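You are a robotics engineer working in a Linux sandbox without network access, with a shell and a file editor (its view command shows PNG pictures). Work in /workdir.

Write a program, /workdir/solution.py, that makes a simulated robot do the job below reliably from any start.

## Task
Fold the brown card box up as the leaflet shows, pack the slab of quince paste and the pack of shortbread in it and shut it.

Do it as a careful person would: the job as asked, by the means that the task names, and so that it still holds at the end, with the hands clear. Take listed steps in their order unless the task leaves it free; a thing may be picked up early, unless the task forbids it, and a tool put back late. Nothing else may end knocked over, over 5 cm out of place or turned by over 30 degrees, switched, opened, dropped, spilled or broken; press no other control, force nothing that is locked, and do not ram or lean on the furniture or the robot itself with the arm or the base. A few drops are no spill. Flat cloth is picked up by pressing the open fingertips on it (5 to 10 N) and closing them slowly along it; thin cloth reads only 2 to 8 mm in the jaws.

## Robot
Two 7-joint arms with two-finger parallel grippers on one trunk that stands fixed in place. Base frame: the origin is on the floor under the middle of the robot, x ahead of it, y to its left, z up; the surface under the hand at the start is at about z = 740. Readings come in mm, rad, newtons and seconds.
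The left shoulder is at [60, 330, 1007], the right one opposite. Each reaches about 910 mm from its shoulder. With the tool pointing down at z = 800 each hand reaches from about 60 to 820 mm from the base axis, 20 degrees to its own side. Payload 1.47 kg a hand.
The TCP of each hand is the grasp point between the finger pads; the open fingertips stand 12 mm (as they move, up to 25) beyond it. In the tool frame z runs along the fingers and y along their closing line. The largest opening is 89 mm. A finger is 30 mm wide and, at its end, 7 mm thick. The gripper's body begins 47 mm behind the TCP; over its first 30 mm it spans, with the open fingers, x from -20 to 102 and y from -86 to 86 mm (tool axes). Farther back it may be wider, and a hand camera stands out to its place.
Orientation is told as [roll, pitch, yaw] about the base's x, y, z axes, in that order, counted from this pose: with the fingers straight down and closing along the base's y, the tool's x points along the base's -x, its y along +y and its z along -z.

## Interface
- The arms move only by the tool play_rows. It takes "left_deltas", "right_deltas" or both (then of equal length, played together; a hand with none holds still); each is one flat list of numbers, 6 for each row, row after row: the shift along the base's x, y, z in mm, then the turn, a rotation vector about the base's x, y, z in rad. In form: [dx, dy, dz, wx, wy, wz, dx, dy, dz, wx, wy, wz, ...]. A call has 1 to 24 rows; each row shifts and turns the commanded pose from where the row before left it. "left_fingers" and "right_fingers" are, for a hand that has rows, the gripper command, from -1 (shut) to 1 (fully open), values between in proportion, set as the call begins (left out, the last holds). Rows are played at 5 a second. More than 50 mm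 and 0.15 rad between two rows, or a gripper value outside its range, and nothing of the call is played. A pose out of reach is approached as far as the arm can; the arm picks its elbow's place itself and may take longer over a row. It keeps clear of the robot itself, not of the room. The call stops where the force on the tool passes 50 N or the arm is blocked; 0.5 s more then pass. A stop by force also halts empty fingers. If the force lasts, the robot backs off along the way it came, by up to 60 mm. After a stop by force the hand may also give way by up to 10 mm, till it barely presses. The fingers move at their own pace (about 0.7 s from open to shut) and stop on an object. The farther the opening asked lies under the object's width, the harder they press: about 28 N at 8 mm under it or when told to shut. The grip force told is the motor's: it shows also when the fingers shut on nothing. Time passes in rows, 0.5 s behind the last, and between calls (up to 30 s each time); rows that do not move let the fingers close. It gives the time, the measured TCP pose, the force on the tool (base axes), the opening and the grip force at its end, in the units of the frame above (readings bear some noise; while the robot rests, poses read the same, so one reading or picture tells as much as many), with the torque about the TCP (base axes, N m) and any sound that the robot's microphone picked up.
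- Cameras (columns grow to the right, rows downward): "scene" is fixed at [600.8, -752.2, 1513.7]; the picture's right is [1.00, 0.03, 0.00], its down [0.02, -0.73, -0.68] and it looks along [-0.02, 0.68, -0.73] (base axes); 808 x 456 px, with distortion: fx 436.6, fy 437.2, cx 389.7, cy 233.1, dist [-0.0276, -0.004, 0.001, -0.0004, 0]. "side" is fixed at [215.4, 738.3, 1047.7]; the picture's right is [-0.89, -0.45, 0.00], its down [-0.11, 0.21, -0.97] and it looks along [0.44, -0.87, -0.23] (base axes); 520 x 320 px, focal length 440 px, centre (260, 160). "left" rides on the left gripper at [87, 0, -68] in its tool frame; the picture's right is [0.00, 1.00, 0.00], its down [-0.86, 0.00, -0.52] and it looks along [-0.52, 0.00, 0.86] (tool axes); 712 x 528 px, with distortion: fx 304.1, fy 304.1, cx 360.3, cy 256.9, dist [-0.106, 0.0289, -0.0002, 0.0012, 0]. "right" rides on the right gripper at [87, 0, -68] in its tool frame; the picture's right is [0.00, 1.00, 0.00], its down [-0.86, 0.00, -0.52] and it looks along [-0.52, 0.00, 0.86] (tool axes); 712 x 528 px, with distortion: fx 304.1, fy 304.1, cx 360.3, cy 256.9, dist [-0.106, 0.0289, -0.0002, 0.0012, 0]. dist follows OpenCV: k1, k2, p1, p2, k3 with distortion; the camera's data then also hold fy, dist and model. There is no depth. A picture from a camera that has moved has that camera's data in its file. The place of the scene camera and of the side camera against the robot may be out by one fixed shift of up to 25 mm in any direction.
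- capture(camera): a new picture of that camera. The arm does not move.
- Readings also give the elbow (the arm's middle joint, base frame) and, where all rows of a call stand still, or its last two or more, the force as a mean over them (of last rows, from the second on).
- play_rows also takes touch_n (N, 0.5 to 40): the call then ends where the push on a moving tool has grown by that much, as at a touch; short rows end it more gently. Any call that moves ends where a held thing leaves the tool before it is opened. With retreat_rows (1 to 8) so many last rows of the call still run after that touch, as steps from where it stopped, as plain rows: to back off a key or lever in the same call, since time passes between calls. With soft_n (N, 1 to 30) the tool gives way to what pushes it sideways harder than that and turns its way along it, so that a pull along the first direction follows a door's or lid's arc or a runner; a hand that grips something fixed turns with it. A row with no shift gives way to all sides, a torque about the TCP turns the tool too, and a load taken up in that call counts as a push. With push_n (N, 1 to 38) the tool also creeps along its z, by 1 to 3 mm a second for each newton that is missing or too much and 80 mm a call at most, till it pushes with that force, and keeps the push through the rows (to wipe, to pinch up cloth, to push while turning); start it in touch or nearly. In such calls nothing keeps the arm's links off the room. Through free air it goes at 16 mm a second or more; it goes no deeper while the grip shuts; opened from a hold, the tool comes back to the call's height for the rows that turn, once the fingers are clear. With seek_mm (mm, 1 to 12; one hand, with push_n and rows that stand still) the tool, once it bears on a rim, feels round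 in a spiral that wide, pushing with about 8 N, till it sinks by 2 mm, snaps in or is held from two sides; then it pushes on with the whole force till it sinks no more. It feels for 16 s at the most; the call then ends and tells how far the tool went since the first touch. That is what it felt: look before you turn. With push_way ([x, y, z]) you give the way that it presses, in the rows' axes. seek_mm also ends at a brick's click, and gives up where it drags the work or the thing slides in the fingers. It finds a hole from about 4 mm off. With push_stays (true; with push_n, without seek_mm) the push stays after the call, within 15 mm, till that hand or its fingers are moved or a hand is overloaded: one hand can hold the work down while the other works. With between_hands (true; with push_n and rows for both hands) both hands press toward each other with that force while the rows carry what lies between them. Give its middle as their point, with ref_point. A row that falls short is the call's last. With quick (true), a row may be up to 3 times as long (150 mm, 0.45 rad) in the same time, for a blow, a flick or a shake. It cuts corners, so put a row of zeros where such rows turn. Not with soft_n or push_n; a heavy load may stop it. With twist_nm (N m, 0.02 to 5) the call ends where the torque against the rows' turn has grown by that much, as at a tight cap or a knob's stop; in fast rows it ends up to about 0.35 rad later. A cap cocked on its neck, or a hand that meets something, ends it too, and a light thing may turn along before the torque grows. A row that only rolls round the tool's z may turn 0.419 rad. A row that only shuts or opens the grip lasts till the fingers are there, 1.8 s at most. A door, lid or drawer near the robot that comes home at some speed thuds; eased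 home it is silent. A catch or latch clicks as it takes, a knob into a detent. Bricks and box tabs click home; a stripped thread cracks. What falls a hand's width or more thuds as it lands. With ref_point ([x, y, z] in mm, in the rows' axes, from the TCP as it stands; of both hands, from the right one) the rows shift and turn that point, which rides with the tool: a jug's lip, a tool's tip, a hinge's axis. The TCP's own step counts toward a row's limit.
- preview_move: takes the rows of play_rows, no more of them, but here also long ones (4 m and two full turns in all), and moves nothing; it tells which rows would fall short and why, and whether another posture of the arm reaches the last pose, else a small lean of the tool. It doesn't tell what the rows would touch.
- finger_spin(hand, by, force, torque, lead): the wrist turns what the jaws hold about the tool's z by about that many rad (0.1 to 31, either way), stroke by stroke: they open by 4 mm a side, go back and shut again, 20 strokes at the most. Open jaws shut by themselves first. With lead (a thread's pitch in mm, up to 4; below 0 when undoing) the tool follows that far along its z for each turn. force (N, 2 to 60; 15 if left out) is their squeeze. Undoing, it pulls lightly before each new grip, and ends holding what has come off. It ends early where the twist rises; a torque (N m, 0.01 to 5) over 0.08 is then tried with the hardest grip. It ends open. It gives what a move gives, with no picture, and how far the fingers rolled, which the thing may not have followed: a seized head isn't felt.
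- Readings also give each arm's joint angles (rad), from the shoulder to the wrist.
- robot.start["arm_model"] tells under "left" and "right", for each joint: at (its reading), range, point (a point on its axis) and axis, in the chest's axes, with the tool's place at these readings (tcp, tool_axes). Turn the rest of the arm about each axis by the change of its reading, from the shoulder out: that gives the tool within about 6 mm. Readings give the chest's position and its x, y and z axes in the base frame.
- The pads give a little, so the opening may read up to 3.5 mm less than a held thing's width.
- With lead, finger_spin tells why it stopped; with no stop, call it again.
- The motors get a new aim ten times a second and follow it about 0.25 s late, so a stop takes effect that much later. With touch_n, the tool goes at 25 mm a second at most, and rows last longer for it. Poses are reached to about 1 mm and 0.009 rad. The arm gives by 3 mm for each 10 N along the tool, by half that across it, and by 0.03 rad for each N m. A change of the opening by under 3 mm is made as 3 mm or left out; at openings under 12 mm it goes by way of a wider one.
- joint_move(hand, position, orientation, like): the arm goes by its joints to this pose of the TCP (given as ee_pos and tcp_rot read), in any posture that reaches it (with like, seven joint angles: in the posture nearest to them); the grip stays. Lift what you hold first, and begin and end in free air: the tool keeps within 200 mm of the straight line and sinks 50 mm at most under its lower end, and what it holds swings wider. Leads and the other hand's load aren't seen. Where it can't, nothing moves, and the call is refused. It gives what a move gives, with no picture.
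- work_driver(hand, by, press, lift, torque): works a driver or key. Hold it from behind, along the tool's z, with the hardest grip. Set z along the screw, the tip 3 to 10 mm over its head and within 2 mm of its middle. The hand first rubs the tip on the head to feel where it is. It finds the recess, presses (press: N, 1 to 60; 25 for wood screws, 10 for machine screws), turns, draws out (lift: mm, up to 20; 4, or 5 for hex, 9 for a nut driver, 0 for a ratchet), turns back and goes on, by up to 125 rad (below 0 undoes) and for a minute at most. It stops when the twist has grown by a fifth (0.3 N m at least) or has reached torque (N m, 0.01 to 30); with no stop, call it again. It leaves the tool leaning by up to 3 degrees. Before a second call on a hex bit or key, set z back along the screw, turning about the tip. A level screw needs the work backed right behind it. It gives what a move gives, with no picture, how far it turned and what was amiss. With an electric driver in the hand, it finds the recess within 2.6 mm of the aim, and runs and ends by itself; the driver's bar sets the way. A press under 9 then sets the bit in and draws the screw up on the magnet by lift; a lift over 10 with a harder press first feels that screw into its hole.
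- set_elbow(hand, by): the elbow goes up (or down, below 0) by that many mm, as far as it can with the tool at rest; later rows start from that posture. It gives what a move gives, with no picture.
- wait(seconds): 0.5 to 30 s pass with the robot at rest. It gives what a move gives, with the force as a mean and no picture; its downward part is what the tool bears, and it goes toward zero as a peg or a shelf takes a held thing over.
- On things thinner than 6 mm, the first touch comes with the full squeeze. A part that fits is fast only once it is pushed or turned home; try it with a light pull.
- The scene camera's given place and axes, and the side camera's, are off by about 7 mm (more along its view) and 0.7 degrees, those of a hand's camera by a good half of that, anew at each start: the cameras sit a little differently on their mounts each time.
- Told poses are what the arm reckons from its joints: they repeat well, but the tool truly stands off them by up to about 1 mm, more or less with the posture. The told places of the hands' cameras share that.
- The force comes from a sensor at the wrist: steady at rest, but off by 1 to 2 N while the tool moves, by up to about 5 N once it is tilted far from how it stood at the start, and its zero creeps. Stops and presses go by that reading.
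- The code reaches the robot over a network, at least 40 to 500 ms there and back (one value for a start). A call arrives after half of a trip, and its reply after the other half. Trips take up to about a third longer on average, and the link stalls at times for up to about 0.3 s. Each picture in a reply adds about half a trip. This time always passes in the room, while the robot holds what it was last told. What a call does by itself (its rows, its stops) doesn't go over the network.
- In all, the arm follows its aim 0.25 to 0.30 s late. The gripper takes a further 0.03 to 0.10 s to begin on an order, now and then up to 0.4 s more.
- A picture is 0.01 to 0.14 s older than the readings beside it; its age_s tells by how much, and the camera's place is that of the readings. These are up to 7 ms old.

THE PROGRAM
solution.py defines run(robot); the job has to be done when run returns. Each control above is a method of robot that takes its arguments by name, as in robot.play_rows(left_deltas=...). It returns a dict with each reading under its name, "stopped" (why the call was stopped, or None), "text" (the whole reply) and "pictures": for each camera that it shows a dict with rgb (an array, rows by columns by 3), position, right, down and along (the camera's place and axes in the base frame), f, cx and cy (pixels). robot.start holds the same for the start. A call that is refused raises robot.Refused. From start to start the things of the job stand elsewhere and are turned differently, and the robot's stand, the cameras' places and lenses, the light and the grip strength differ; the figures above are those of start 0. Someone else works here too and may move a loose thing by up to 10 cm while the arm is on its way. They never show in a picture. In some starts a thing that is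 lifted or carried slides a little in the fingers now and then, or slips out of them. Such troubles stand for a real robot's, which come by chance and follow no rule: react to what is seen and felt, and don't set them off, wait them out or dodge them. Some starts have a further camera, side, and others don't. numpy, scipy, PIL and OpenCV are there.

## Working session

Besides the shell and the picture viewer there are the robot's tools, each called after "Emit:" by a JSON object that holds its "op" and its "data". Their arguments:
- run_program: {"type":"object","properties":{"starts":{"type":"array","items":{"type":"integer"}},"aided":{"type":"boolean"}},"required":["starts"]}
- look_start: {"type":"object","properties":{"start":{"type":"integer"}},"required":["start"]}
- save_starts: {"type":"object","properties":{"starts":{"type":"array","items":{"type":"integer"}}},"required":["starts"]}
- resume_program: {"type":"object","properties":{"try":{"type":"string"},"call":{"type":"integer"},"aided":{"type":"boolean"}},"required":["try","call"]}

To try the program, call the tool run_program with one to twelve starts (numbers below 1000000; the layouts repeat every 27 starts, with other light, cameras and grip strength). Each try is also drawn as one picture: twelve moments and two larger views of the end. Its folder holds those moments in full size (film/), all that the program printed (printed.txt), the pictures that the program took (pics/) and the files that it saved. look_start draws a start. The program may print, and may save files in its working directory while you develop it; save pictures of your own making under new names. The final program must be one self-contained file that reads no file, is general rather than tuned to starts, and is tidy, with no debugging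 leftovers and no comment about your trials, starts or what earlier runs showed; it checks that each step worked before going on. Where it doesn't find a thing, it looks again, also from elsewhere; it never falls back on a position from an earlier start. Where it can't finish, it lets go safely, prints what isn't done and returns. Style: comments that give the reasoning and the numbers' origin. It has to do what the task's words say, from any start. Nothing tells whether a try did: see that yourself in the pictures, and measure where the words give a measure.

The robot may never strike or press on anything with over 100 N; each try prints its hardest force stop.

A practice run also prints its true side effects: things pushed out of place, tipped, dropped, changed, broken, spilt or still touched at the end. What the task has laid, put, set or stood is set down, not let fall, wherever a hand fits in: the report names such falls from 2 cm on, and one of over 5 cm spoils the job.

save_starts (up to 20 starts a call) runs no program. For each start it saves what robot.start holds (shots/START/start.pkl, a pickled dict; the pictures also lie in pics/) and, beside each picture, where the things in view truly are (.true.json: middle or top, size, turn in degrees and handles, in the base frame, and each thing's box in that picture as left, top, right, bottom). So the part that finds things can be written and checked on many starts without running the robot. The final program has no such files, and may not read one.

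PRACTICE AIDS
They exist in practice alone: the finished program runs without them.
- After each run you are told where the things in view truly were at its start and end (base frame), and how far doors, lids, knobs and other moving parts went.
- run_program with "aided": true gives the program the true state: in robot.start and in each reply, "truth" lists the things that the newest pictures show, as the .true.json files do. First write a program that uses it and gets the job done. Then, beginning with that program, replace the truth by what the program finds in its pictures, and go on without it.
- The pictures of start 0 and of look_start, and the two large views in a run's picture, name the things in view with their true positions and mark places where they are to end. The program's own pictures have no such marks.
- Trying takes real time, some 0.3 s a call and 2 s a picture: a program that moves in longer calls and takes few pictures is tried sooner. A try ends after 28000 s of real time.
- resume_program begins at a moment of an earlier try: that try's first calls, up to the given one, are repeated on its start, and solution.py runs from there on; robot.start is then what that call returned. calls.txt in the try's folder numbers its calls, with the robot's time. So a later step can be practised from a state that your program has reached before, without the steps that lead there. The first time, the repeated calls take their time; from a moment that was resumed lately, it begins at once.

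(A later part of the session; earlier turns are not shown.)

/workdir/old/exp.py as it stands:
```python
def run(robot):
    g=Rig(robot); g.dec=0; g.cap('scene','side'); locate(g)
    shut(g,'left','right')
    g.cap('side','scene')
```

Emit:
{"op": "run_program", "data": {"starts": [39,45,46,52,33,31], "aided": true}}

```text
start 39: the program ran to its end; ended at 520 s after 198 calls; force stops 1, the hardest at 50 N; side effects: treat box is still touched; treat box front is still touched; picture: runs/051_start39/film.png
truly, at the start (base frame, mm): brown card box middle [643.0, 41.0, 741.0], turned 1.0 degrees; slab of quince paste middle [827.0, -310.0, 748.0], turned 92.0 degrees; brown card box inside top [643.0, 43.0, 743.0], turned 1.0 degrees; pack of shortbread middle [592.0, 476.0, 748.0], turned -51.0 degrees; brown card box lid flap middle [635.0, 369.0, 741.0], turned to 0.0 degrees (shut 90.0, open 0.0); brown card box left lid wing middle [534.0, 265.0, 741.0], turned to 0.0 degrees (shut 90.0, open 0.0); brown card box lid middle [637.0, 264.0, 741.0], turned to 0.0 degrees (shut 90.0, open 0.0); brown card box right lid wing middle [741.0, 270.0, 741.0], turned to 0.0 degrees (shut 90.0, open 0.0); brown card box left back ear middle [526.0, 151.0, 741.0], turned to 0.0 degrees (shut 90.0, open 0.0); brown card box back wall middle [640.0, 155.0, 741.0], turned to -0.0 degrees (shut 90.0, open 0.0); brown card box right back ear middle [754.0, 156.0, 741.0], turned to 0.0 degrees (shut 90.0, open 0.0); brown card box left side middle [528.0, 38.0, 741.0], turned to -0.0 degrees (shut 90.0, open 0.0); leaflet middle [905.0, 175.0, 873.0], turned -90.0 degrees; brown card box right side middle [757.0, 44.0, 741.0], turned to -0.0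 degrees (shut 90.0, open 0.0)
truly, at the end (base frame, mm): brown card box middle [557.0, -109.0, 741.0], turned -1.0 degrees; slab of quince paste middle [827.0, -310.0, 748.0], turned 92.0 degrees; brown card box inside top [557.0, -107.0, 743.0], turned -1.0 degrees; pack of shortbread middle [593.0, 500.0, 748.0], turned -51.0 degrees; brown card box inner wall middle [556.0, -186.0, 772.0], turned to 101.2 degrees (shut 90.0, open 0.0); brown card box front wall middle [556.0, -196.0, 769.0], turned to 89.3 degrees (shut 90.0, open 0.0); brown card box wall top middle [556.0, -193.0, 798.0], turned to 71.9 degrees (shut 90.0, open 0.0); brown card box right front ear middle [614.0, -193.0, 770.0], turned to 89.6 degrees (shut 90.0, open 0.0); brown card box back wall middle [559.0, 5.0, 742.0], turned to 0.2 degrees (shut 90.0, open 0.0); brown card box left back ear middle [501.0, -24.0, 770.0], turned to 87.6 degrees (shut 90.0, open 0.0); brown card box left front ear middle [498.0, -191.0, 770.0], turned to 89.6 degrees (shut 90.0, open 0.0); brown card box right back ear middle [617.0, -25.0, 770.0], turned to 87.0 degrees (shut 90.0, open 0.0); brown card box left side middle [470.0, -108.0, 769.0], turned to 88.8 degrees (shut 90.0, open 0.0); brown card box right side middle [644.0, -110.0, 769.0], turned to 88.7 degrees (shut 90.0, open 0.0); brown card box lid middle [561.0, 114.0, 742.0], turned to -0.2 degrees (shut 90.0, open 0.0); brown card box left lid wing middle [458.0, 119.0, 742.0], turned to 0.2 degrees (shut 90.0, open 0.0)
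truly, parts that move: brown card box lid flap turns from 90 (shut) to 0 (open) degrees: 0 at the start, -0.1 to 0.2 on the way, 0.2 at the end; brown card box left lid wing turns from 90 (shut) to 0 (open) degrees: 0 at the start, 0 to 0.2 on the way, 0.2 at the end; brown card box lid turns from 90 (shut) to 0 (open) degrees: 0 at the start, -0.4 to 1.4 on the way, -0.2 at the end; brown card box right lid wing turns from 90 (shut) to 0 (open) degrees: 0 at the start, 0 to 0.1 on the way, 0.1 at the end; brown card box left back ear turns from 90 (shut) to 0 (open) degrees: 0 at the start, -4.3 to 149.6 on the way, 87.6 at the end; brown card box back wall turns from 90 (shut) to 0 (open) degrees: -0 at the start, -1.8 to 1.7 on the way, 0.2 at the end; brown card box right back ear turns from 90 (shut) to 0 (open) degrees: 0 at the start, -2.9 to 148.3 on the way, 87 at the end; brown card box left side turns from 90 (shut) to 0 (open) degrees: -0 at the start, -0 to 136.8 on the way, 88.8 at the end
FAILED the right hand was blocked

start 45: the program ran to its end; ended at 595 s after 200 calls; force stops 1, the hardest at 50 N; side effects: treat box is still touched; picture: runs/051_start45/film.png
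truly, at the start (base frame, mm): brown card box middle [611.0, -92.0, 741.0], turned 138.0 degrees; slab of quince paste middle [564.0, -538.0, 748.0], turned -29.0 degrees; brown card box inside top [610.0, -93.0, 743.0], turned 138.0 degrees; pack of shortbread middle [567.0, 227.0, 748.0], turned 66.0 degrees; brown card box right side middle [527.0, -15.0, 741.0], turned to 0.0 degrees (shut 90.0, open 0.0); brown card box left lid wing middle [535.0, -329.0, 741.0], turned to 0.0 degrees (shut 90.0, open 0.0); brown card box right front ear middle [603.0, 68.0, 741.0], turned to -0.0 degrees (shut 90.0, open 0.0); brown card box lid flap middle [391.0, -335.0, 741.0], turned to 0.0 degrees (shut 90.0, open 0.0); brown card box lid middle [461.0, -257.0, 741.0], turned to -0.0 degrees (shut 90.0, open 0.0); brown card box right back ear middle [451.0, -99.0, 741.0], turned to 0.0 degrees (shut 90.0, open 0.0); brown card box left back ear middle [620.0, -252.0, 741.0], turned to 0.0 degrees (shut 90.0, open 0.0); brown card box back wall middle [534.0, -177.0, 741.0], turned to -0.0 degrees (shut 90.0, open 0.0); brown card box right lid wing middle [382.0, -190.0, 741.0], turned to 0.0 degrees (shut 90.0, open 0.0); brown card box front wall middle [688.0, -8.0, 741.0], turned to -0.0 degrees (shut 90.0, open 0.0); brown card box wall top middle [709.0, 15.0, 741.0], turned to -0.0 degrees (shut 90.0, open 0.0); brown card box inner wall middle [730.0, 38.0, 741.0], turned to -0.0 degrees (shut 90.0, open 0.0)
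truly, at the end (base frame, mm): brown card box middle [509.0, 107.0, 741.0], turned -179.0 degrees; slab of quince paste middle [564.0, -538.0, 748.0], turned -29.0 degrees; brown card box inside top [509.0, 105.0, 743.0], turned -179.0 degrees; pack of shortbread middle [697.0, 361.0, 748.0], turned 66.0 degrees; brown card box inner wall middle [508.0, 187.0, 772.0], turned to 108.8 degrees (shut 90.0, open 0.0); brown card box front wall middle [508.0, 194.0, 769.0], turned to 89.8 degrees (shut 90.0, open 0.0); brown card box wall top middle [508.0, 191.0, 798.0], turned to 69.5 degrees (shut 90.0, open 0.0); brown card box left front ear middle [566.0, 191.0, 770.0], turned to 89.6 degrees (shut 90.0, open 0.0); brown card box right back ear middle [453.0, 23.0, 770.0], turned to 88.9 degrees (shut 90.0, open 0.0); brown card box back wall middle [511.0, -7.0, 741.0], turned to 0.0 degrees (shut 90.0, open 0.0); brown card box right front ear middle [450.0, 190.0, 770.0], turned to 89.6 degrees (shut 90.0, open 0.0); brown card box left back ear middle [568.0, 24.0, 770.0], turned to 88.6 degrees (shut 90.0, open 0.0); brown card box right side middle [422.0, 106.0, 769.0], turned to 88.9 degrees (shut 90.0, open 0.0); brown card box left side middle [596.0, 108.0, 769.0], turned to 89.0 degrees (shut 90.0, open 0.0); brown card box lid middle [512.0, -116.0, 741.0], turned to -0.0 degrees (shut 90.0, open 0.0); brown card box right lid wing middle [409.0, -121.0, 742.0], turned to 0.2 degrees (shut 90.0, open 0.0)
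truly, parts that move: brown card box right side turns from 90 (shut) to 0 (open) degrees: 0 at the start, 0 to 137 on the way, 88.9 at the end; brown card box left lid wing turns from 90 (shut) to 0 (open) degrees: 0 at the start, 0 to 0.2 on the way, 0.2 at the end; brown card box right front ear turns from 90 (shut) to 0 (open) degrees: -0 at the start, -4.8 to 143.6 on the way, 89.6 at the end; brown card box lid flap turns from 90 (shut) to 0 (open) degrees: 0 at the start, -0.1 to 0.2 on the way, 0.2 at the end; brown card box lid turns from 90 (shut) to 0 (open) degrees: -0 at the start, -0.4 to 1.1 on the way, -0 at the end; brown card box right back ear turns from 90 (shut) to 0 (open) degrees: 0 at the start, -4.8 to 149.8 on the way, 88.9 at the end; brown card box left back ear turns from 90 (shut) to 0 (open) degrees: 0 at the start, -3 to 150.2 on the way, 88.6 at the end; brown card box back wall turns from 90 (shut) to 0 (open) degrees: -0 at the start, -1.4 to 1.6 on the way, 0 at the end
FAILED the left hand was blocked

start 46: the program ran to its end; ended at 482 s after 184 calls; force stops 1, the hardest at 50 N; side effects: treat box is still touched; treat box inner is still touched; picture: runs/051_start46/film.png
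truly, at the start (base frame, mm): brown card box middle [622.0, 55.0, 741.0], turned 160.0 degrees; slab of quince paste middle [574.0, -424.0, 748.0], turned -53.0 degrees; brown card box inside top [621.0, 53.0, 743.0], turned 160.0 degrees; pack of shortbread middle [540.0, 364.0, 748.0], turned 94.0 degrees; brown card box right lid wing middle [448.0, -123.0, 741.0], turned to 0.0 degrees (shut 90.0, open 0.0); brown card box lid middle [546.0, -155.0, 741.0], turned to 0.0 degrees (shut 90.0, open 0.0); brown card box lid flap middle [511.0, -253.0, 741.0], turned to 0.0 degrees (shut 90.0, open 0.0); brown card box right back ear middle [477.0, -12.0, 741.0], turned to 0.0 degrees (shut 90.0, open 0.0); brown card box back wall middle [583.0, -53.0, 741.0], turned to -0.0 degrees (shut 90.0, open 0.0); brown card box right side middle [515.0, 94.0, 741.0], turned to -0.0 degrees (shut 90.0, open 0.0); brown card box right front ear middle [553.0, 199.0, 741.0], turned to -0.0 degrees (shut 90.0, open 0.0); brown card box left lid wing middle [643.0, -193.0, 741.0], turned to 0.0 degrees (shut 90.0, open 0.0); brown card box left back ear middle [691.0, -90.0, 741.0], turned to 0.0 degrees (shut 90.0, open 0.0); brown card box front wall middle [661.0, 162.0, 741.0], turned to -0.0 degrees (shut 90.0, open 0.0); brown card box wall top middle [671.0, 191.0, 741.0], turned to -0.0 degrees (shut 90.0, open 0.0); brown card box inner wall middle [682.0, 220.0, 741.0], turned to -0.0 degrees (shut 90.0, open 0.0)
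truly, at the end (base frame, mm): brown card box middle [512.0, 119.0, 741.0], turned -179.0 degrees; slab of quince paste middle [499.0, -374.0, 748.0], turned -48.0 degrees; brown card box inside top [512.0, 117.0, 743.0], turned -179.0 degrees; pack of shortbread middle [517.0, 430.0, 748.0], turned 94.0 degrees; brown card box wall top middle [511.0, 204.0, 798.0], turned to 69.6 degrees (shut 90.0, open 0.0); brown card box inner wall middle [511.0, 189.0, 775.0], turned to 85.9 degrees (shut 90.0, open 0.0); brown card box front wall middle [511.0, 206.0, 769.0], turned to 88.1 degrees (shut 90.0, open 0.0); brown card box back wall middle [514.0, 4.0, 742.0], turned to -0.0 degrees (shut 90.0, open 0.0); brown card box right front ear middle [453.0, 201.0, 770.0], turned to 89.4 degrees (shut 90.0, open 0.0); brown card box right back ear middle [455.0, 34.0, 770.0], turned to 88.6 degrees (shut 90.0, open 0.0); brown card box left back ear middle [571.0, 34.0, 770.0], turned to 86.8 degrees (shut 90.0, open 0.0); brown card box left front ear middle [569.0, 203.0, 770.0], turned to 89.4 degrees (shut 90.0, open 0.0); brown card box right side middle [425.0, 117.0, 769.0], turned to 88.4 degrees (shut 90.0, open 0.0); brown card box left side middle [599.0, 120.0, 769.0], turned to 88.5 degrees (shut 90.0, open 0.0); brown card box lid middle [515.0, -105.0, 742.0], turned to -0.0 degrees (shut 90.0, open 0.0); brown card box right lid wing middle [412.0, -109.0, 742.0], turned to 0.2 degrees (shut 90.0, open 0.0)
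truly, parts that move: brown card box right lid wing turns from 90 (shut) to 0 (open) degrees: 0 at the start, 0 to 0.2 on the way, 0.2 at the end; brown card box lid turns from 90 (shut) to 0 (open) degrees: 0 at the start, -0.3 to 0.8 on the way, -0 at the end; brown card box lid flap turns from 90 (shut) to 0 (open) degrees: 0 at the start, -0.1 to 0.2 on the way, 0.2 at the end; brown card box right back ear turns from 90 (shut) to 0 (open) degrees: 0 at the start, -3.7 to 149.5 on the way, 88.6 at the end; brown card box back wall turns from 90 (shut) to 0 (open) degrees: -0 at the start, -1 to 3 on the way, -0 at the end; brown card box right side turns from 90 (shut) to 0 (open) degrees: -0 at the start, -0 to 136.5 on the way, 88.4 at the end; brown card box right front ear turns from 90 (shut) to 0 (open) degrees: -0 at the start, -3.8 to 142.7 on the way, 89.4 at the end; brown card box left lid wing turns from 90 (shut) to 0 (open) degrees: 0 at the start, 0 to 0.2 on the way, 0.1 at the end
FAILED the left hand was blocked

start 52: the program ran to its end; ended at 891 s after 363 calls; force stops 0; side effects: none; picture: runs/051_start52/film.png
truly, at the start (base frame, mm): brown card box middle [583.0, -139.0, 741.0], turned 2.0 degrees; slab of quince paste middle [609.0, -445.0, 748.0], turned -158.0 degrees; brown card box inside top [582.0, -137.0, 743.0], turned 2.0 degrees; pack of shortbread middle [808.0, 243.0, 748.0], turned -112.0 degrees; brown card box left lid wing middle [472.0, 84.0, 741.0], turned to 0.0 degrees (shut 90.0, open 0.0); brown card box left back ear middle [465.0, -30.0, 741.0], turned to 0.0 degrees (shut 90.0, open 0.0); brown card box left front ear middle [472.0, -255.0, 741.0], turned to -0.0 degrees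 (shut 90.0, open 0.0); brown card box lid middle [576.0, 84.0, 741.0], turned to 0.0 degrees (shut 90.0, open 0.0); brown card box left side middle [468.0, -142.0, 741.0], turned to -0.0 degrees (shut 90.0, open 0.0); brown card box back wall middle [579.0, -25.0, 741.0], turned to -0.0 degrees (shut 90.0, open 0.0); brown card box lid flap middle [573.0, 189.0, 741.0], turned to 0.0 degrees (shut 90.0, open 0.0); brown card box front wall middle [586.0, -253.0, 741.0], turned to -0.0 degrees (shut 90.0, open 0.0); brown card box wall top middle [587.0, -284.0, 741.0], turned to -0.0 degrees (shut 90.0, open 0.0); brown card box inner wall middle [588.0, -314.0, 741.0], turned to -0.0 degrees (shut 90.0, open 0.0); brown card box right lid wing middle [679.0, 91.0, 741.0], turned to 0.0 degrees (shut 90.0, open 0.0); brown card box right back ear middle [693.0, -23.0, 741.0], turned to 0.0 degrees (shut 90.0, open 0.0)
truly, at the end (base frame, mm): brown card box middle [508.0, -120.0, 741.0], turned -1.0 degrees; slab of quince paste middle [510.0, -151.0, 751.0], turned 179.0 degrees; brown card box inside top [508.0, -118.0, 743.0], turned -1.0 degrees; pack of shortbread middle [511.0, -82.0, 751.0], turned 179.0 degrees; brown card box wall top middle [507.0, -203.0, 797.0], turned to 80.4 degrees (shut 90.0, open 0.0); brown card box front wall middle [506.0, -207.0, 769.0], turned to 89.6 degrees (shut 90.0, open 0.0); brown card box inner wall middle [507.0, -200.0, 771.0], turned to 98.8 degrees (shut 90.0, open 0.0); brown card box left front ear middle [449.0, -202.0, 769.0], turned to 89.6 degrees (shut 90.0, open 0.0); brown card box lid flap middle [507.0, -195.0, 771.0], turned to 86.6 degrees (shut 90.0, open 0.0); brown card box right front ear middle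 [564.0, -205.0, 769.0], turned to 89.6 degrees (shut 90.0, open 0.0); brown card box lid middle [509.0, -113.0, 795.0], turned to 93.2 degrees (shut 90.0, open 0.0); brown card box left side middle [422.0, -118.0, 769.0], turned to 89.4 degrees (shut 90.0, open 0.0); brown card box left lid wing middle [427.0, -114.0, 774.0], turned to 91.0 degrees (shut 90.0, open 0.0); brown card box right lid wing middle [590.0, -118.0, 774.0], turned to 90.7 degrees (shut 90.0, open 0.0); brown card box right side middle [595.0, -122.0, 769.0], turned to 89.4 degrees (shut 90.0, open 0.0); brown card box back wall middle [510.0, -32.0, 769.0], turned to 87.8 degrees (shut 90.0, open 0.0)
truly, parts that move: brown card box left lid wing turns from 90 (shut) to 0 (open) degrees: 0 at the start, 0 to 152.8 on the way, 91 at the end; brown card box left back ear turns from 90 (shut) to 0 (open) degrees: 0 at the start, -2.8 to 149.9 on the way, 89.8 at the end; brown card box left front ear turns from 90 (shut) to 0 (open) degrees: -0 at the start, -2.9 to 147.7 on the way, 89.6 at the end; brown card box lid turns from 90 (shut) to 0 (open) degrees: 0 at the start, -0.7 to 93.2 on the way, 93.2 at the end; brown card box left side turns from 90 (shut) to 0 (open) degrees: -0 at the start, -0 to 135.9 on the way, 89.4 at the end; brown card box back wall turns from 90 (shut) to 0 (open) degrees: -0 at the start, -3.2 to 90.5 on the way, 87.8 at the end; brown card box lid flap turns from 90 (shut) to 0 (open) degrees: 0 at the start, 0 to 105.9 on the way, 86.6 at the end; brown card box front wall turns from 90 (shut) to 0 (open) degrees: -0 at the start, -0 to 91.9 on the way, 89.6 at the end

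start 33: the program ran to its end; ended at 344 s after 133 calls; force stops 0; side effects: treat box lid is still touched; treat box right back ear is still touched; picture: runs/051_start33/film.png
truly, at the start (base frame, mm): brown card box middle [647.0, -84.0, 741.0], turned 39.0 degrees; slab of quince paste middle [766.0, -441.0, 748.0], turned 172.0 degrees; brown card box inside top [646.0, -82.0, 743.0], turned 39.0 degrees; pack of shortbread middle [647.0, 301.0, 748.0], turned 156.0 degrees; brown card box lid flap middle [441.0, 171.0, 741.0], turned to 0.0 degrees (shut 90.0, open 0.0); brown card box lid middle [506.0, 90.0, 741.0], turned to -0.0 degrees (shut 90.0, open 0.0); brown card box left lid wing middle [424.0, 28.0, 741.0], turned to 0.0 degrees (shut 90.0, open 0.0); brown card box right lid wing middle [585.0, 158.0, 741.0], turned to 0.0 degrees (shut 90.0, open 0.0); brown card box back wall middle [575.0, 5.0, 741.0], turned to -0.0 degrees (shut 90.0, open 0.0); brown card box left back ear middle [487.0, -68.0, 741.0], turned to 0.0 degrees (shut 90.0, open 0.0); brown card box right back ear middle [664.0, 76.0, 741.0], turned to 0.0 degrees (shut 90.0, open 0.0); brown card box left side middle [558.0, -155.0, 741.0], turned to 0.0 degrees (shut 90.0, open 0.0); brown card box right side middle [735.0, -12.0, 741.0], turned to -0.0 degrees (shut 90.0, open 0.0)
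truly, at the end (base frame, mm): brown card box middle [569.0, -114.0, 742.0], turned 0.0 degrees; slab of quince paste middle [766.0, -441.0, 748.0], turned 172.0 degrees; brown card box inside top [569.0, -113.0, 743.0], turned 0.0 degrees; pack of shortbread middle [673.0, 342.0, 748.0], turned 154.0 degrees; brown card box lid middle [570.0, 109.0, 741.0], turned to 0.2 degrees (shut 90.0, open 0.0); brown card box right back ear middle [657.0, -2.0, 769.0], turned to 2.2 degrees (shut 90.0, open 0.0); brown card box lid flap middle [571.0, 213.0, 741.0], turned to 0.1 degrees (shut 90.0, open 0.0); brown card box left lid wing middle [467.0, 113.0, 742.0], turned to 0.2 degrees (shut 90.0, open 0.0); brown card box back wall middle [570.0, 0.0, 742.0], turned to -0.3 degrees (shut 90.0, open 0.0); brown card box right lid wing middle [674.0, 112.0, 741.0], turned to 0.1 degrees (shut 90.0, open 0.0); brown card box right side middle [657.0, -115.0, 769.0], turned to 85.9 degrees (shut 90.0, open 0.0); brown card box left back ear middle [477.0, -1.0, 769.0], turned to -1.2 degrees (shut 90.0, open 0.0); brown card box right front ear middle [628.0, -201.0, 771.0], turned to 84.4 degrees (shut 90.0, open 0.0); brown card box left side middle [477.0, -114.0, 769.0], turned to 79.3 degrees (shut 90.0, open 0.0); brown card box left front ear middle [505.0, -200.0, 774.0], turned to 85.3 degrees (shut 90.0, open 0.0); brown card box front wall middle [568.0, -229.0, 742.0], turned to 0.2 degrees (shut 90.0, open 0.0)
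truly, parts that move: brown card box lid flap turns from 90 (shut) to 0 (open) degrees: 0 at the start, -0.1 to 0.1 on the way, 0.1 at the end; brown card box lid turns from 90 (shut) to 0 (open) degrees: -0 at the start, -0.3 to 1.5 on the way, 0.2 at the end; brown card box left lid wing turns from 90 (shut) to 0 (open) degrees: 0 at the start, 0 to 0.2 on the way, 0.2 at the end; brown card box right lid wing turns from 90 (shut) to 0 (open) degrees: 0 at the start, 0 to 0.1 on the way, 0.1 at the end; brown card box back wall turns from 90 (shut) to 0 (open) degrees: -0 at the start, -2 to 0.7 on the way, -0.3 at the end; brown card box left back ear turns from 90 (shut) to 0 (open) degrees: 0 at the start, -1.5 to 0.1 on the way, -1.2 at the end; brown card box right back ear turns from 90 (shut) to 0 (open) degrees: 0 at the start, -3.5 to 2.6 on the way, 2.2 at the end; brown card box left side turns from 90 (shut) to 0 (open) degrees: 0 at the start, 0 to 135.1 on the way, 79.3 at the end
FAILED row 1 steps farther than a row can; nothing moved

start 31: the program ran to its end; ended at 914 s after 366 calls; force stops 0; side effects: none; picture: runs/051_start31/film.png
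truly, at the start (base frame, mm): brown card box middle [572.0, -260.0, 741.0], turned 3.0 degrees; slab of quince paste middle [491.0, -586.0, 748.0], turned 100.0 degrees; brown card box inside top [572.0, -258.0, 743.0], turned 3.0 degrees; pack of shortbread middle [462.0, 196.0, 748.0], turned -32.0 degrees; brown card box left front ear middle [465.0, -379.0, 741.0], turned to -0.0 degrees (shut 90.0, open 0.0); brown card box left lid wing middle [456.0, -40.0, 741.0], turned to 0.0 degrees (shut 90.0, open 0.0); brown card box left back ear middle [452.0, -154.0, 741.0], turned to 0.0 degrees (shut 90.0, open 0.0); brown card box left side middle [458.0, -267.0, 741.0], turned to -0.0 degrees (shut 90.0, open 0.0); brown card box wall top middle [581.0, -405.0, 741.0], turned to -0.0 degrees (shut 90.0, open 0.0); brown card box inner wall middle [583.0, -435.0, 741.0], turned to -0.0 degrees (shut 90.0, open 0.0); brown card box front wall middle [579.0, -374.0, 741.0], turned to -0.0 degrees (shut 90.0, open 0.0); brown card box lid middle [560.0, -37.0, 741.0], turned to 0.0 degrees (shut 90.0, open 0.0); brown card box lid flap middle [554.0, 67.0, 741.0], turned to 0.0 degrees (shut 90.0, open 0.0); brown card box back wall middle [566.0, -146.0, 741.0], turned to -0.0 degrees (shut 90.0, open 0.0); brown card box right lid wing middle [663.0, -28.0, 741.0], turned to 0.0 degrees (shut 90.0, open 0.0); brown card box right front ear middle [693.0, -366.0, 741.0], turned to -0.0 degrees (shut 90.0, open 0.0)
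truly, at the end (base frame, mm): brown card box middle [460.0, -123.0, 741.0], turned 0.0 degrees; slab of quince paste middle [464.0, -149.0, 751.0], turned -179.0 degrees; brown card box inside top [460.0, -121.0, 743.0], turned 0.0 degrees; pack of shortbread middle [461.0, -85.0, 751.0], turned 1.0 degrees; brown card box wall top middle [460.0, -206.0, 797.0], turned to 81.3 degrees (shut 90.0, open 0.0); brown card box front wall middle [460.0, -210.0, 769.0], turned to 89.6 degrees (shut 90.0, open 0.0); brown card box inner wall middle [460.0, -203.0, 770.0], turned to 97.9 degrees (shut 90.0, open 0.0); brown card box left front ear middle [402.0, -206.0, 769.0], turned to 89.6 degrees (shut 90.0, open 0.0); brown card box lid flap middle [460.0, -198.0, 770.0], turned to 86.5 degrees (shut 90.0, open 0.0); brown card box right front ear middle [517.0, -206.0, 769.0], turned to 89.6 degrees (shut 90.0, open 0.0); brown card box lid middle [460.0, -116.0, 795.0], turned to 93.3 degrees (shut 90.0, open 0.0); brown card box left side middle [373.0, -123.0, 769.0], turned to 89.4 degrees (shut 90.0, open 0.0); brown card box left lid wing middle [378.0, -119.0, 773.0], turned to 90.8 degrees (shut 90.0, open 0.0); brown card box right lid wing middle [541.0, -119.0, 773.0], turned to 91.8 degrees (shut 90.0, open 0.0); brown card box right side middle [547.0, -123.0, 769.0], turned to 89.4 degrees (shut 90.0, open 0.0); brown card box back wall middle [460.0, -35.0, 769.0], turned to 87.8 degrees (shut 90.0, open 0.0)
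truly, parts that move: brown card box left front ear turns from 90 (shut) to 0 (open) degrees: -0 at the start, -3.4 to 143.9 on the way, 89.6 at the end; brown card box left lid wing turns from 90 (shut) to 0 (open) degrees: 0 at the start, 0 to 152.2 on the way, 90.8 at the end; brown card box left back ear turns from 90 (shut) to 0 (open) degrees: 0 at the start, -3.3 to 149.2 on the way, 89.6 at the end; brown card box left side turns from 90 (shut) to 0 (open) degrees: -0 at the start, -0 to 136.2 on the way, 89.4 at the end; brown card box wall top turns from 90 (shut) to 0 (open) degrees: -0 at the start, -0.1 to 98.1 on the way, 81.3 at the end; brown card box inner wall turns from 90 (shut) to 0 (open) degrees: -0 at the start, -0 to 109.1 on the way, 97.9 at the end; brown card box front wall turns from 90 (shut) to 0 (open) degrees: -0 at the start, -0 to 92 on the way, 89.6 at the end; brown card box lid turns from 90 (shut) to 0 (open) degrees: 0 at the start, -0.7 to 93.3 on the way, 93.3 at the end
```

```bash
cd /workdir; ls; sh w.sh runs/051*; cat w.sh l.sh res.py
```

```text
__pycache__
data.py
dev.py
exp.py
geo.py
geom.py
kin.py
l.sh
last.sh
lay.py
lib.py
m.png
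mk.sh
mont.py
old
p1.py
p2.py
p3.py
p4.py
pics
res.py
runs
shots
solution.py
start0
steps.py
summ.py
t1.py
t10.py
t11.py
t12.py
t13.py
t14.py
t15.py
t2.py
t3.py
t4.py
t5.py
t6.py
t7.py
t8.py
t9.py
v.sh
vis.py
w.sh
051_start31 maxerr [4.  3.7 0.7] edge 354.0 calib46 Sf:81.8:0.40 nofit9/25 Sn:84.2:0.44 EnF:87.6:0.44 EfF:85.2:0.50 EfB:88.7:0.48 EnB:90.5:0.44 TO:44.0:27.00 tuck_189 203:click, click Wf:91.5:0.39 Wn:91.9:0.47 FL:62.6:40.00 BA:21.4:34.00 carry308 carry328 slab pack False 0.41 639 255 144 true 463 -74 817 -1.0 tilt  BA:21.7:64.50 LI:93.2:81.00 DONE
051_start33 maxerr [5.3 2.  1. ] edge 462.0 calib38 Sf:82.3:0.44 nofit4/36 Sn:83.7:0.43 EnF:86.9:0.44 EfF:87.1:0.47 OOR128 OOR130 OOR131 OOR132 **FAILED ped']**
051_start39 maxerr [1.9 1.8 0.7] edge 454.0 calib46 Sf:80.5:0.33 nofit6/61 Sn:85.1:0.40 EnF:87.2:0.40 EfF:88.0:0.42 EfB:88.7:0.46 EnB:88.1:0.42 TO:41.5:25.00 tuck_189 **198 tuck_inner_wall:1073 Hf(-1 1 3) F(2 -82 14) f(0 -1 -0) w16 STOP stopped in row 4 (left hand): the force on the tool passed its limit at 50 N (the readings are from af** **FAILED the right hand was blocked**
051_start45 maxerr [2.1 2.2 0.6] edge 402.0 calib47 Sf:82.1:0.34 Sn:83.1:0.38 EnF:89.3:0.41 EfF:86.8:0.43 EfB:88.1:0.42 EnB:88.5:0.44 TO:40.9:25.00 tuck_190 **200 tuck_inner_wall:1073 F(1 -82 12) f(0 -2 0) w11 Hf(-1 1 1) STOP stopped in row 4 (right hand): the force on the tool passed its limit at 50 N (the readings are from af** **FAILED the left hand was blocked**
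051_start46 maxerr [3.2 1.2 1. ] edge 406.0 calib28 Sf:81.6:0.40 nofit2/19 Sn:84.3:0.43 EnF:88.8:0.45 EfF:86.0:0.45 EfB:89.4:0.45 EnB:87.5:0.47 TO:40.0:25.00 tuck_170 **184 tuck_inner_wall:1077 F(-9 -86 20) f(-1 -0 -0) w30 STOP stopped in row 3 (right hand): the force on the tool passed its limit at 50 N (the readings are from after the ** **FAILED the left hand was blocked**
051_start52 maxerr [3.1 1.9 0.9] edge 402.0 calib15 nofit32/156 Sf:82.6:0.27 nofit14/63 Sn:84.3:0.37 EnF:86.3:0.46 EfF:87.0:0.45 EfB:89.9:0.45 EnB:90.0:0.42 TO:42.0:23.00 tuck_158 tuck_179 189:click, click Wf:90.6:0.38 Wn:92.7:0.48 FL:61.2:41.00 BA:21.3:36.50 carry293 carry325 nofit36/159 BA:22.5:58.50 LI:91.3:23.00 DONE
# one-line digests: only what is unusual
for r in "$@"; do python3 - $r <<'P'
import sys,re,numpy as np
L=open(sys.argv[1]+'/log.txt').read().split('\n'); out=[]; E=[]
for l in L:
    m=re.search(r'fit (True|False) (\d+) (\d+).*err (\S+) (\S+) (\S+)',l)
    if m:
        E.append([float(x) for x in m.groups()[3:]])
        if m[1]=='False': out.append(f'nofit{m[2]}/{m[3]}')
    if l.startswith('   fold'): out.append(':'.join(l.split()[1:]))
    if l.startswith('   edge'): out.append(l.strip())
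    if 'slab' in l[:8] and 'False' in l: out.append(l.strip()[:60])
    if 'STOP' in l or 'FAILED' in l: out.append('**'+l.split('|')[0][:170]+'**')
    if l.startswith('==') and re.search('carry|tuck|calib',l): out.append(l[3:8]+l.split()[2])
    if 'heard' in l: out.append(l.split()[0]+':'+re.search(r'heard: ([^|]*)',l)[1].strip()[:40])
    if 'reach' in l: out.append('OOR'+l.split()[0])
    if l.startswith('DONE'): out.append('DONE')
print(sys.argv[1][5:],'maxerr',abs(np.array(E or [[0]])).max(0),' '.join(out))
P
done
tail -n ${1:-60} ${2:-$(ls -d runs/* | tail -1)}/log.txt | cut -c1-230 | sed 's/S[nf].\(8[0-9]\|90\) \?//g; s/E[nf][FB].\(8[0-9]\|9[012]\) \?//g; s/FR.\(89\|90\) TO.8[01] IN.9[89] \?/T /; s/-0\([ )]\)/0\1/g; s/ t0 / /'
import sys,json
# res.py rundir call 'steps expr'
S=[json.loads(l) for l in open(sys.argv[1]+'/states.jsonl')]; S=[s for s in S if s[0]==int(sys.argv[2])][-1]
open('exp.py','w').write(f"\nBASE={S[0]}; STATE={S[2]!r}\ndef EXP(s): return {sys.argv[3]}\n")
```

```bash
cd /workdir; cat p1.py
```

```text
"""Fold the brown card box, pack the quince paste and the shortbread, shut the lid.

The flat blank is first slid to a place where both arms reach all of it. One hand then holds it
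down while the other folds. The hand cameras follow the box with a model of its panels.

Lengths are in mm, forces in N, angles in degrees. A pose is (x, y, z, spin, lean x, lean y): the
place of the shut fingertips, the hand's turn about its own axis (0: camera on the far side), and
a level vector that tells how far, and which way, the hand's body leans from upright.
"""
import re

import cv2
import numpy as np
from scipy.spatial.transform import Rotation

TABLE = 740.0                       # height of the table top, as given
UP = np.array([0.0, 0.0, 1.0])
SHUT_TIP = 25.0                     # the shut fingertips stand this far beyond the TCP
OPEN = 89.0                         # largest opening
FINGER_WIDE, FINGER_THICK = 30.0, 7.0


class Failed(Exception):
    """A step could not be done; the message says which."""


def vec(*values):
    return np.array(values, float)


def unit(vector):
    return vector / np.linalg.norm(vector)


def polar(angle):
    return vec(np.cos(np.radians(angle)), np.sin(np.radians(angle)))


def turn(angle, axis=UP):
    return Rotation.from_rotvec(np.radians(angle) * np.asarray(axis, float)).as_matrix()


def leaning(lean):
    """Rotation that tips the upright towards the level vector `lean`, by that vector's length."""
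    return turn(1.0, (-lean[1], lean[0], 0.0))


def tool_axes(pose):
    return leaning(pose[4:]) @ turn(pose[3]) @ np.diag([1.0, -1.0, -1.0])


def shifted(pose, shift):
    return pose + np.r_[shift, 0.0, 0.0, 0.0]


def at_least(pose, height):
    return np.r_[pose[:2], max(pose[2], TABLE + height), pose[3:]]


def wrapped(angle, period=360.0):
    return (angle + period / 2) % period - period / 2


def tip_setback(width):
    """How far the fingertips stand behind their shut place: each swings on a link 55 mm long."""
    return 54.7 - np.sqrt(55.0 ** 2 - (width / 2 - 9.0) ** 2)


def hand_pose(point, spin, lean=(0.0, 0.0), width=0.0, offset=(0.0, 0.0)):
    """Pose that puts the fingertips' middle, or the place `offset` beside it, at `point`."""
    return np.r_[np.asarray(point, float) - leaning(lean) @ vec(*offset, tip_setback(width)), spin, lean]


# ------------------------------------------------------------------------------------------------
# The arms

class Rig:
    """The robot with its newest readings; plays paths of poses as rows."""

    def __init__(self, robot):
        self.robot = robot
        self.reply = robot.start
        self.heard = ''
        self.left, self.right = Arm(self, 'left'), Arm(self, 'right')

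    def call(self, control, **arguments):
        reply = getattr(self.robot, control)(**arguments)
        if control != 'capture':        # a picture comes without readings
            self.reply = reply
        self.heard += reply.get('heard') or ''
        return reply

    def wait(self, seconds):
        self.call('wait', seconds=seconds)

    def play(self, paths, widths=None, carrying=False, **options):
        """Play one list of poses for each arm. Returns None, or 'touch', 'slip' or 'blocked'."""
        count = max(len(path) for path in paths.values())
        paths = {arm: list(path) + [path[-1]] * (count - len(path)) for arm, path in paths.items()}
        for arm, width in (widths or {}).items():
            options[arm.name + '_fingers'] = float(np.clip(2 * width / OPEN - 1, -1, 1))
        done = 0
        while done < count:
            rows = {arm.name + '_deltas': arm.rows(path[done:done + 24]) for arm, path in paths.items()}
            stopped = self.call('play_rows', **rows, **options)['stopped']
            for arm in paths:
                arm.catch_up(stopped or 'out of reach' in self.reply['text'])
            if not stopped:
                done += 24
            elif 'as was asked' in stopped:
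                return 'touch'
            elif 'held thing left' not in stopped:
                return 'blocked'
            elif carrying:
                return 'slip'
            else:
                # Leaving card that the fingers only pressed on is told as a slip too: go on.
                row = re.search(r'row (\d+)', stopped)
                done += max(1, int(row.group(1)) - 1) if row else 1
                done = min(done, count - 1) if count > 1 else done
        return None


class Arm:
    """One arm. `aim` is the commanded pose, which under load is not where the hand stands."""

    def __init__(self, rig, name):
        self.rig, self.name = rig, name
        self.side = 1.0 if name == 'left' else -1.0
        self.model = rig.robot.start['arm_model'][name]
        self.shoulder = vec(*self.model['point'][0][:2])
        self.zero = np.zeros(3)
        self.press = 0.0        # the force with which the hand is to hold the box down
        self.aim = np.zeros(6)
        self.aim = self.pose()

    def read(self, key):
        return np.array(self.rig.reply[f'{self.name}_{key}'], float)

    def force(self):
        return self.read('ft_force') - self.zero

    def tare(self):
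        """In free air: take the force reading as zero, and the aim as reached."""
        self.zero = self.read('ft_force')
        self.aim = self.pose()

    def pose(self):
        axes = Rotation.from_euler('xyz', self.read('tcp_rot')).as_matrix() @ np.diag([-1.0, 1.0, -1.0])
        up = -axes[:, 2]
        lean = np.degrees(up[:2] / np.sinc(np.arccos(min(up[2], 1.0)) / np.pi))
        ahead = leaning(lean).T @ axes[:, 0]
        spin = self.aim[3] + wrapped(np.degrees(np.arctan2(ahead[1], ahead[0])) - self.aim[3])
        return np.r_[self.read('ee_pos') - SHUT_TIP * up, spin, lean]

    def compliance(self):
        """How far the fingertips give per newton, as a matrix: soft joints, and a soft hand."""
        axes, points, frame, origin = [], [], np.eye(3), np.zeros(3)
        changes = np.degrees(self.read('joint angles') - self.model['at'])
        for axis, point, change in zip(self.model['axis'], self.model['point'], changes):
            axes.append(frame @ axis)
            points.append(frame @ point + origin)
            frame = turn(change, axes[-1]) @ frame
            origin = points[-1] - frame @ point
        along = tool_axes(self.aim)[:, 2]
        levers = np.cross(axes, frame @ self.model['tcp'] + origin + 20 * along - np.array(points))
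        # Fitted to how the hand gives way when it pushes on the table; the outer joints are softer.
        joints = 0.82e-6 * vec(1, 1, 1.5, 1.5, 1.5, 1.9, 1.9)
        return (levers.T * joints) @ levers + 0.17 * np.eye(3) + 0.13 * np.outer(along, along)

    def rows(self, path):
        deltas = []
        for pose in path:
            before, after = tool_axes(self.aim), tool_axes(pose)
            deltas += list(pose[:3] - self.aim[:3] - SHUT_TIP * (after - before)[:, 2])
            deltas += list(Rotation.from_matrix(after @ before.T).as_rotvec())
            self.aim = np.array(pose, float)
        return [float(delta) for delta in deltas]

    def catch_up(self, stopped):
        """Rows are relative, so errors add up: in free air the measured pose corrects the aim."""
        if stopped:
            self.aim = self.pose()
        elif np.linalg.norm(self.force()) < 1.5:
            self.aim = self.aim + 0.6 * (self.pose() - self.aim)

    def reckon_aim(self):
        """After a force-led push the aim lies beyond the hand by what the arm gives."""
        self.aim[:3] = self.pose()[:3] - self.compliance() @ self.force()

    def path(self, *poses, step=30.0, swing=7.0):
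        """Straight lines through the poses, in rows of at most `step` mm and `swing` degrees."""
        rows, start = [], self.aim
        for pose in poses:
            change = pose - start
            count = int(max(1, np.ceil(np.linalg.norm(change[:3]) / step), np.ceil(np.linalg.norm(change[3:]) / swing)))
            rows += [start + change * (row + 1) / count for row in range(count)]
            start = pose
        return rows

    def attempt(self, *poses, step=30.0, swing=7.0, width=None, **options):
        widths = None if width is None else {self: width}
        return self.rig.play({self: self.path(*poses, step=step, swing=swing)}, widths, **options)

    def move(self, *poses, **options):
        if self.attempt(*poses, **options) == 'blocked':
            raise Failed(f'the {self.name} hand was blocked')

    def touch(self, pose, force=2.0, step=2.0):
        """Go slowly towards the pose; True if the hand met something on the way."""
        return self.attempt(pose, step=step, touch_n=force) is not None

    def raised(self, height):
        return at_least(self.aim, height)

    def travel(self, pose, height, width=None):
        """Go to a pose by way of a safe height over the table."""
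        self.move(self.raised(height), at_least(pose, height), pose, step=40, swing=8, width=width)
        self.tare()

    def push(self, way, force, poses=None, rows=5, **options):
        """Creep along `way` till the push is `force`, and keep it so through the poses."""
        self.move(*(poses or [self.aim] * rows), push_n=float(force), push_way=[float(x) for x in way], **options)
        self.reckon_aim()

    def load(self, reaction, rows=7, **options):
        """Build up a force on the hand; creeping the way the arm gives keeps side forces out."""
        way = -unit(self.compliance() @ reaction)
        self.push(way, -reaction @ way, rows=rows, **options)

    def let_off(self, shift):
        """Take the load off where the hand stands, so that it drags nothing along; then leave."""
        self.reckon_aim()
        here = np.r_[self.pose()[:3], self.aim[3:]]
        self.move(*self.path(here, step=8), shifted(here, shift), step=15)
        self.tare()

    def lean_to_reach(self, point):
        """Upright, the hand reaches 725 mm from the shoulder; each degree of lean adds 4 mm."""
        out = np.asarray(point[:2]) - self.shoulder
        return -unit(out) * np.clip((np.linalg.norm(out) - 690) / 4, 0, 40)

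    def unwind(self, pose):
        """Go by the joints into a posture with the elbow up and the wrist in mid range."""
        axes = tool_axes(pose)
        reply = self.rig.call(
            'joint_move', hand=self.name, position=[float(x) for x in pose[:3] - SHUT_TIP * axes[:, 2]],
            orientation=[float(x) for x in Rotation.from_matrix(axes @ np.diag([-1.0, 1.0, -1.0])).as_euler('xyz')],
            like=[0.0, 0.2, 0.3, 1.6, 0.0, 1.3, 0.1])
        self.aim = np.array(pose, float)
        self.tare()
        if reply['stopped']:
            raise Failed(f'the {self.name} arm was blocked')
```

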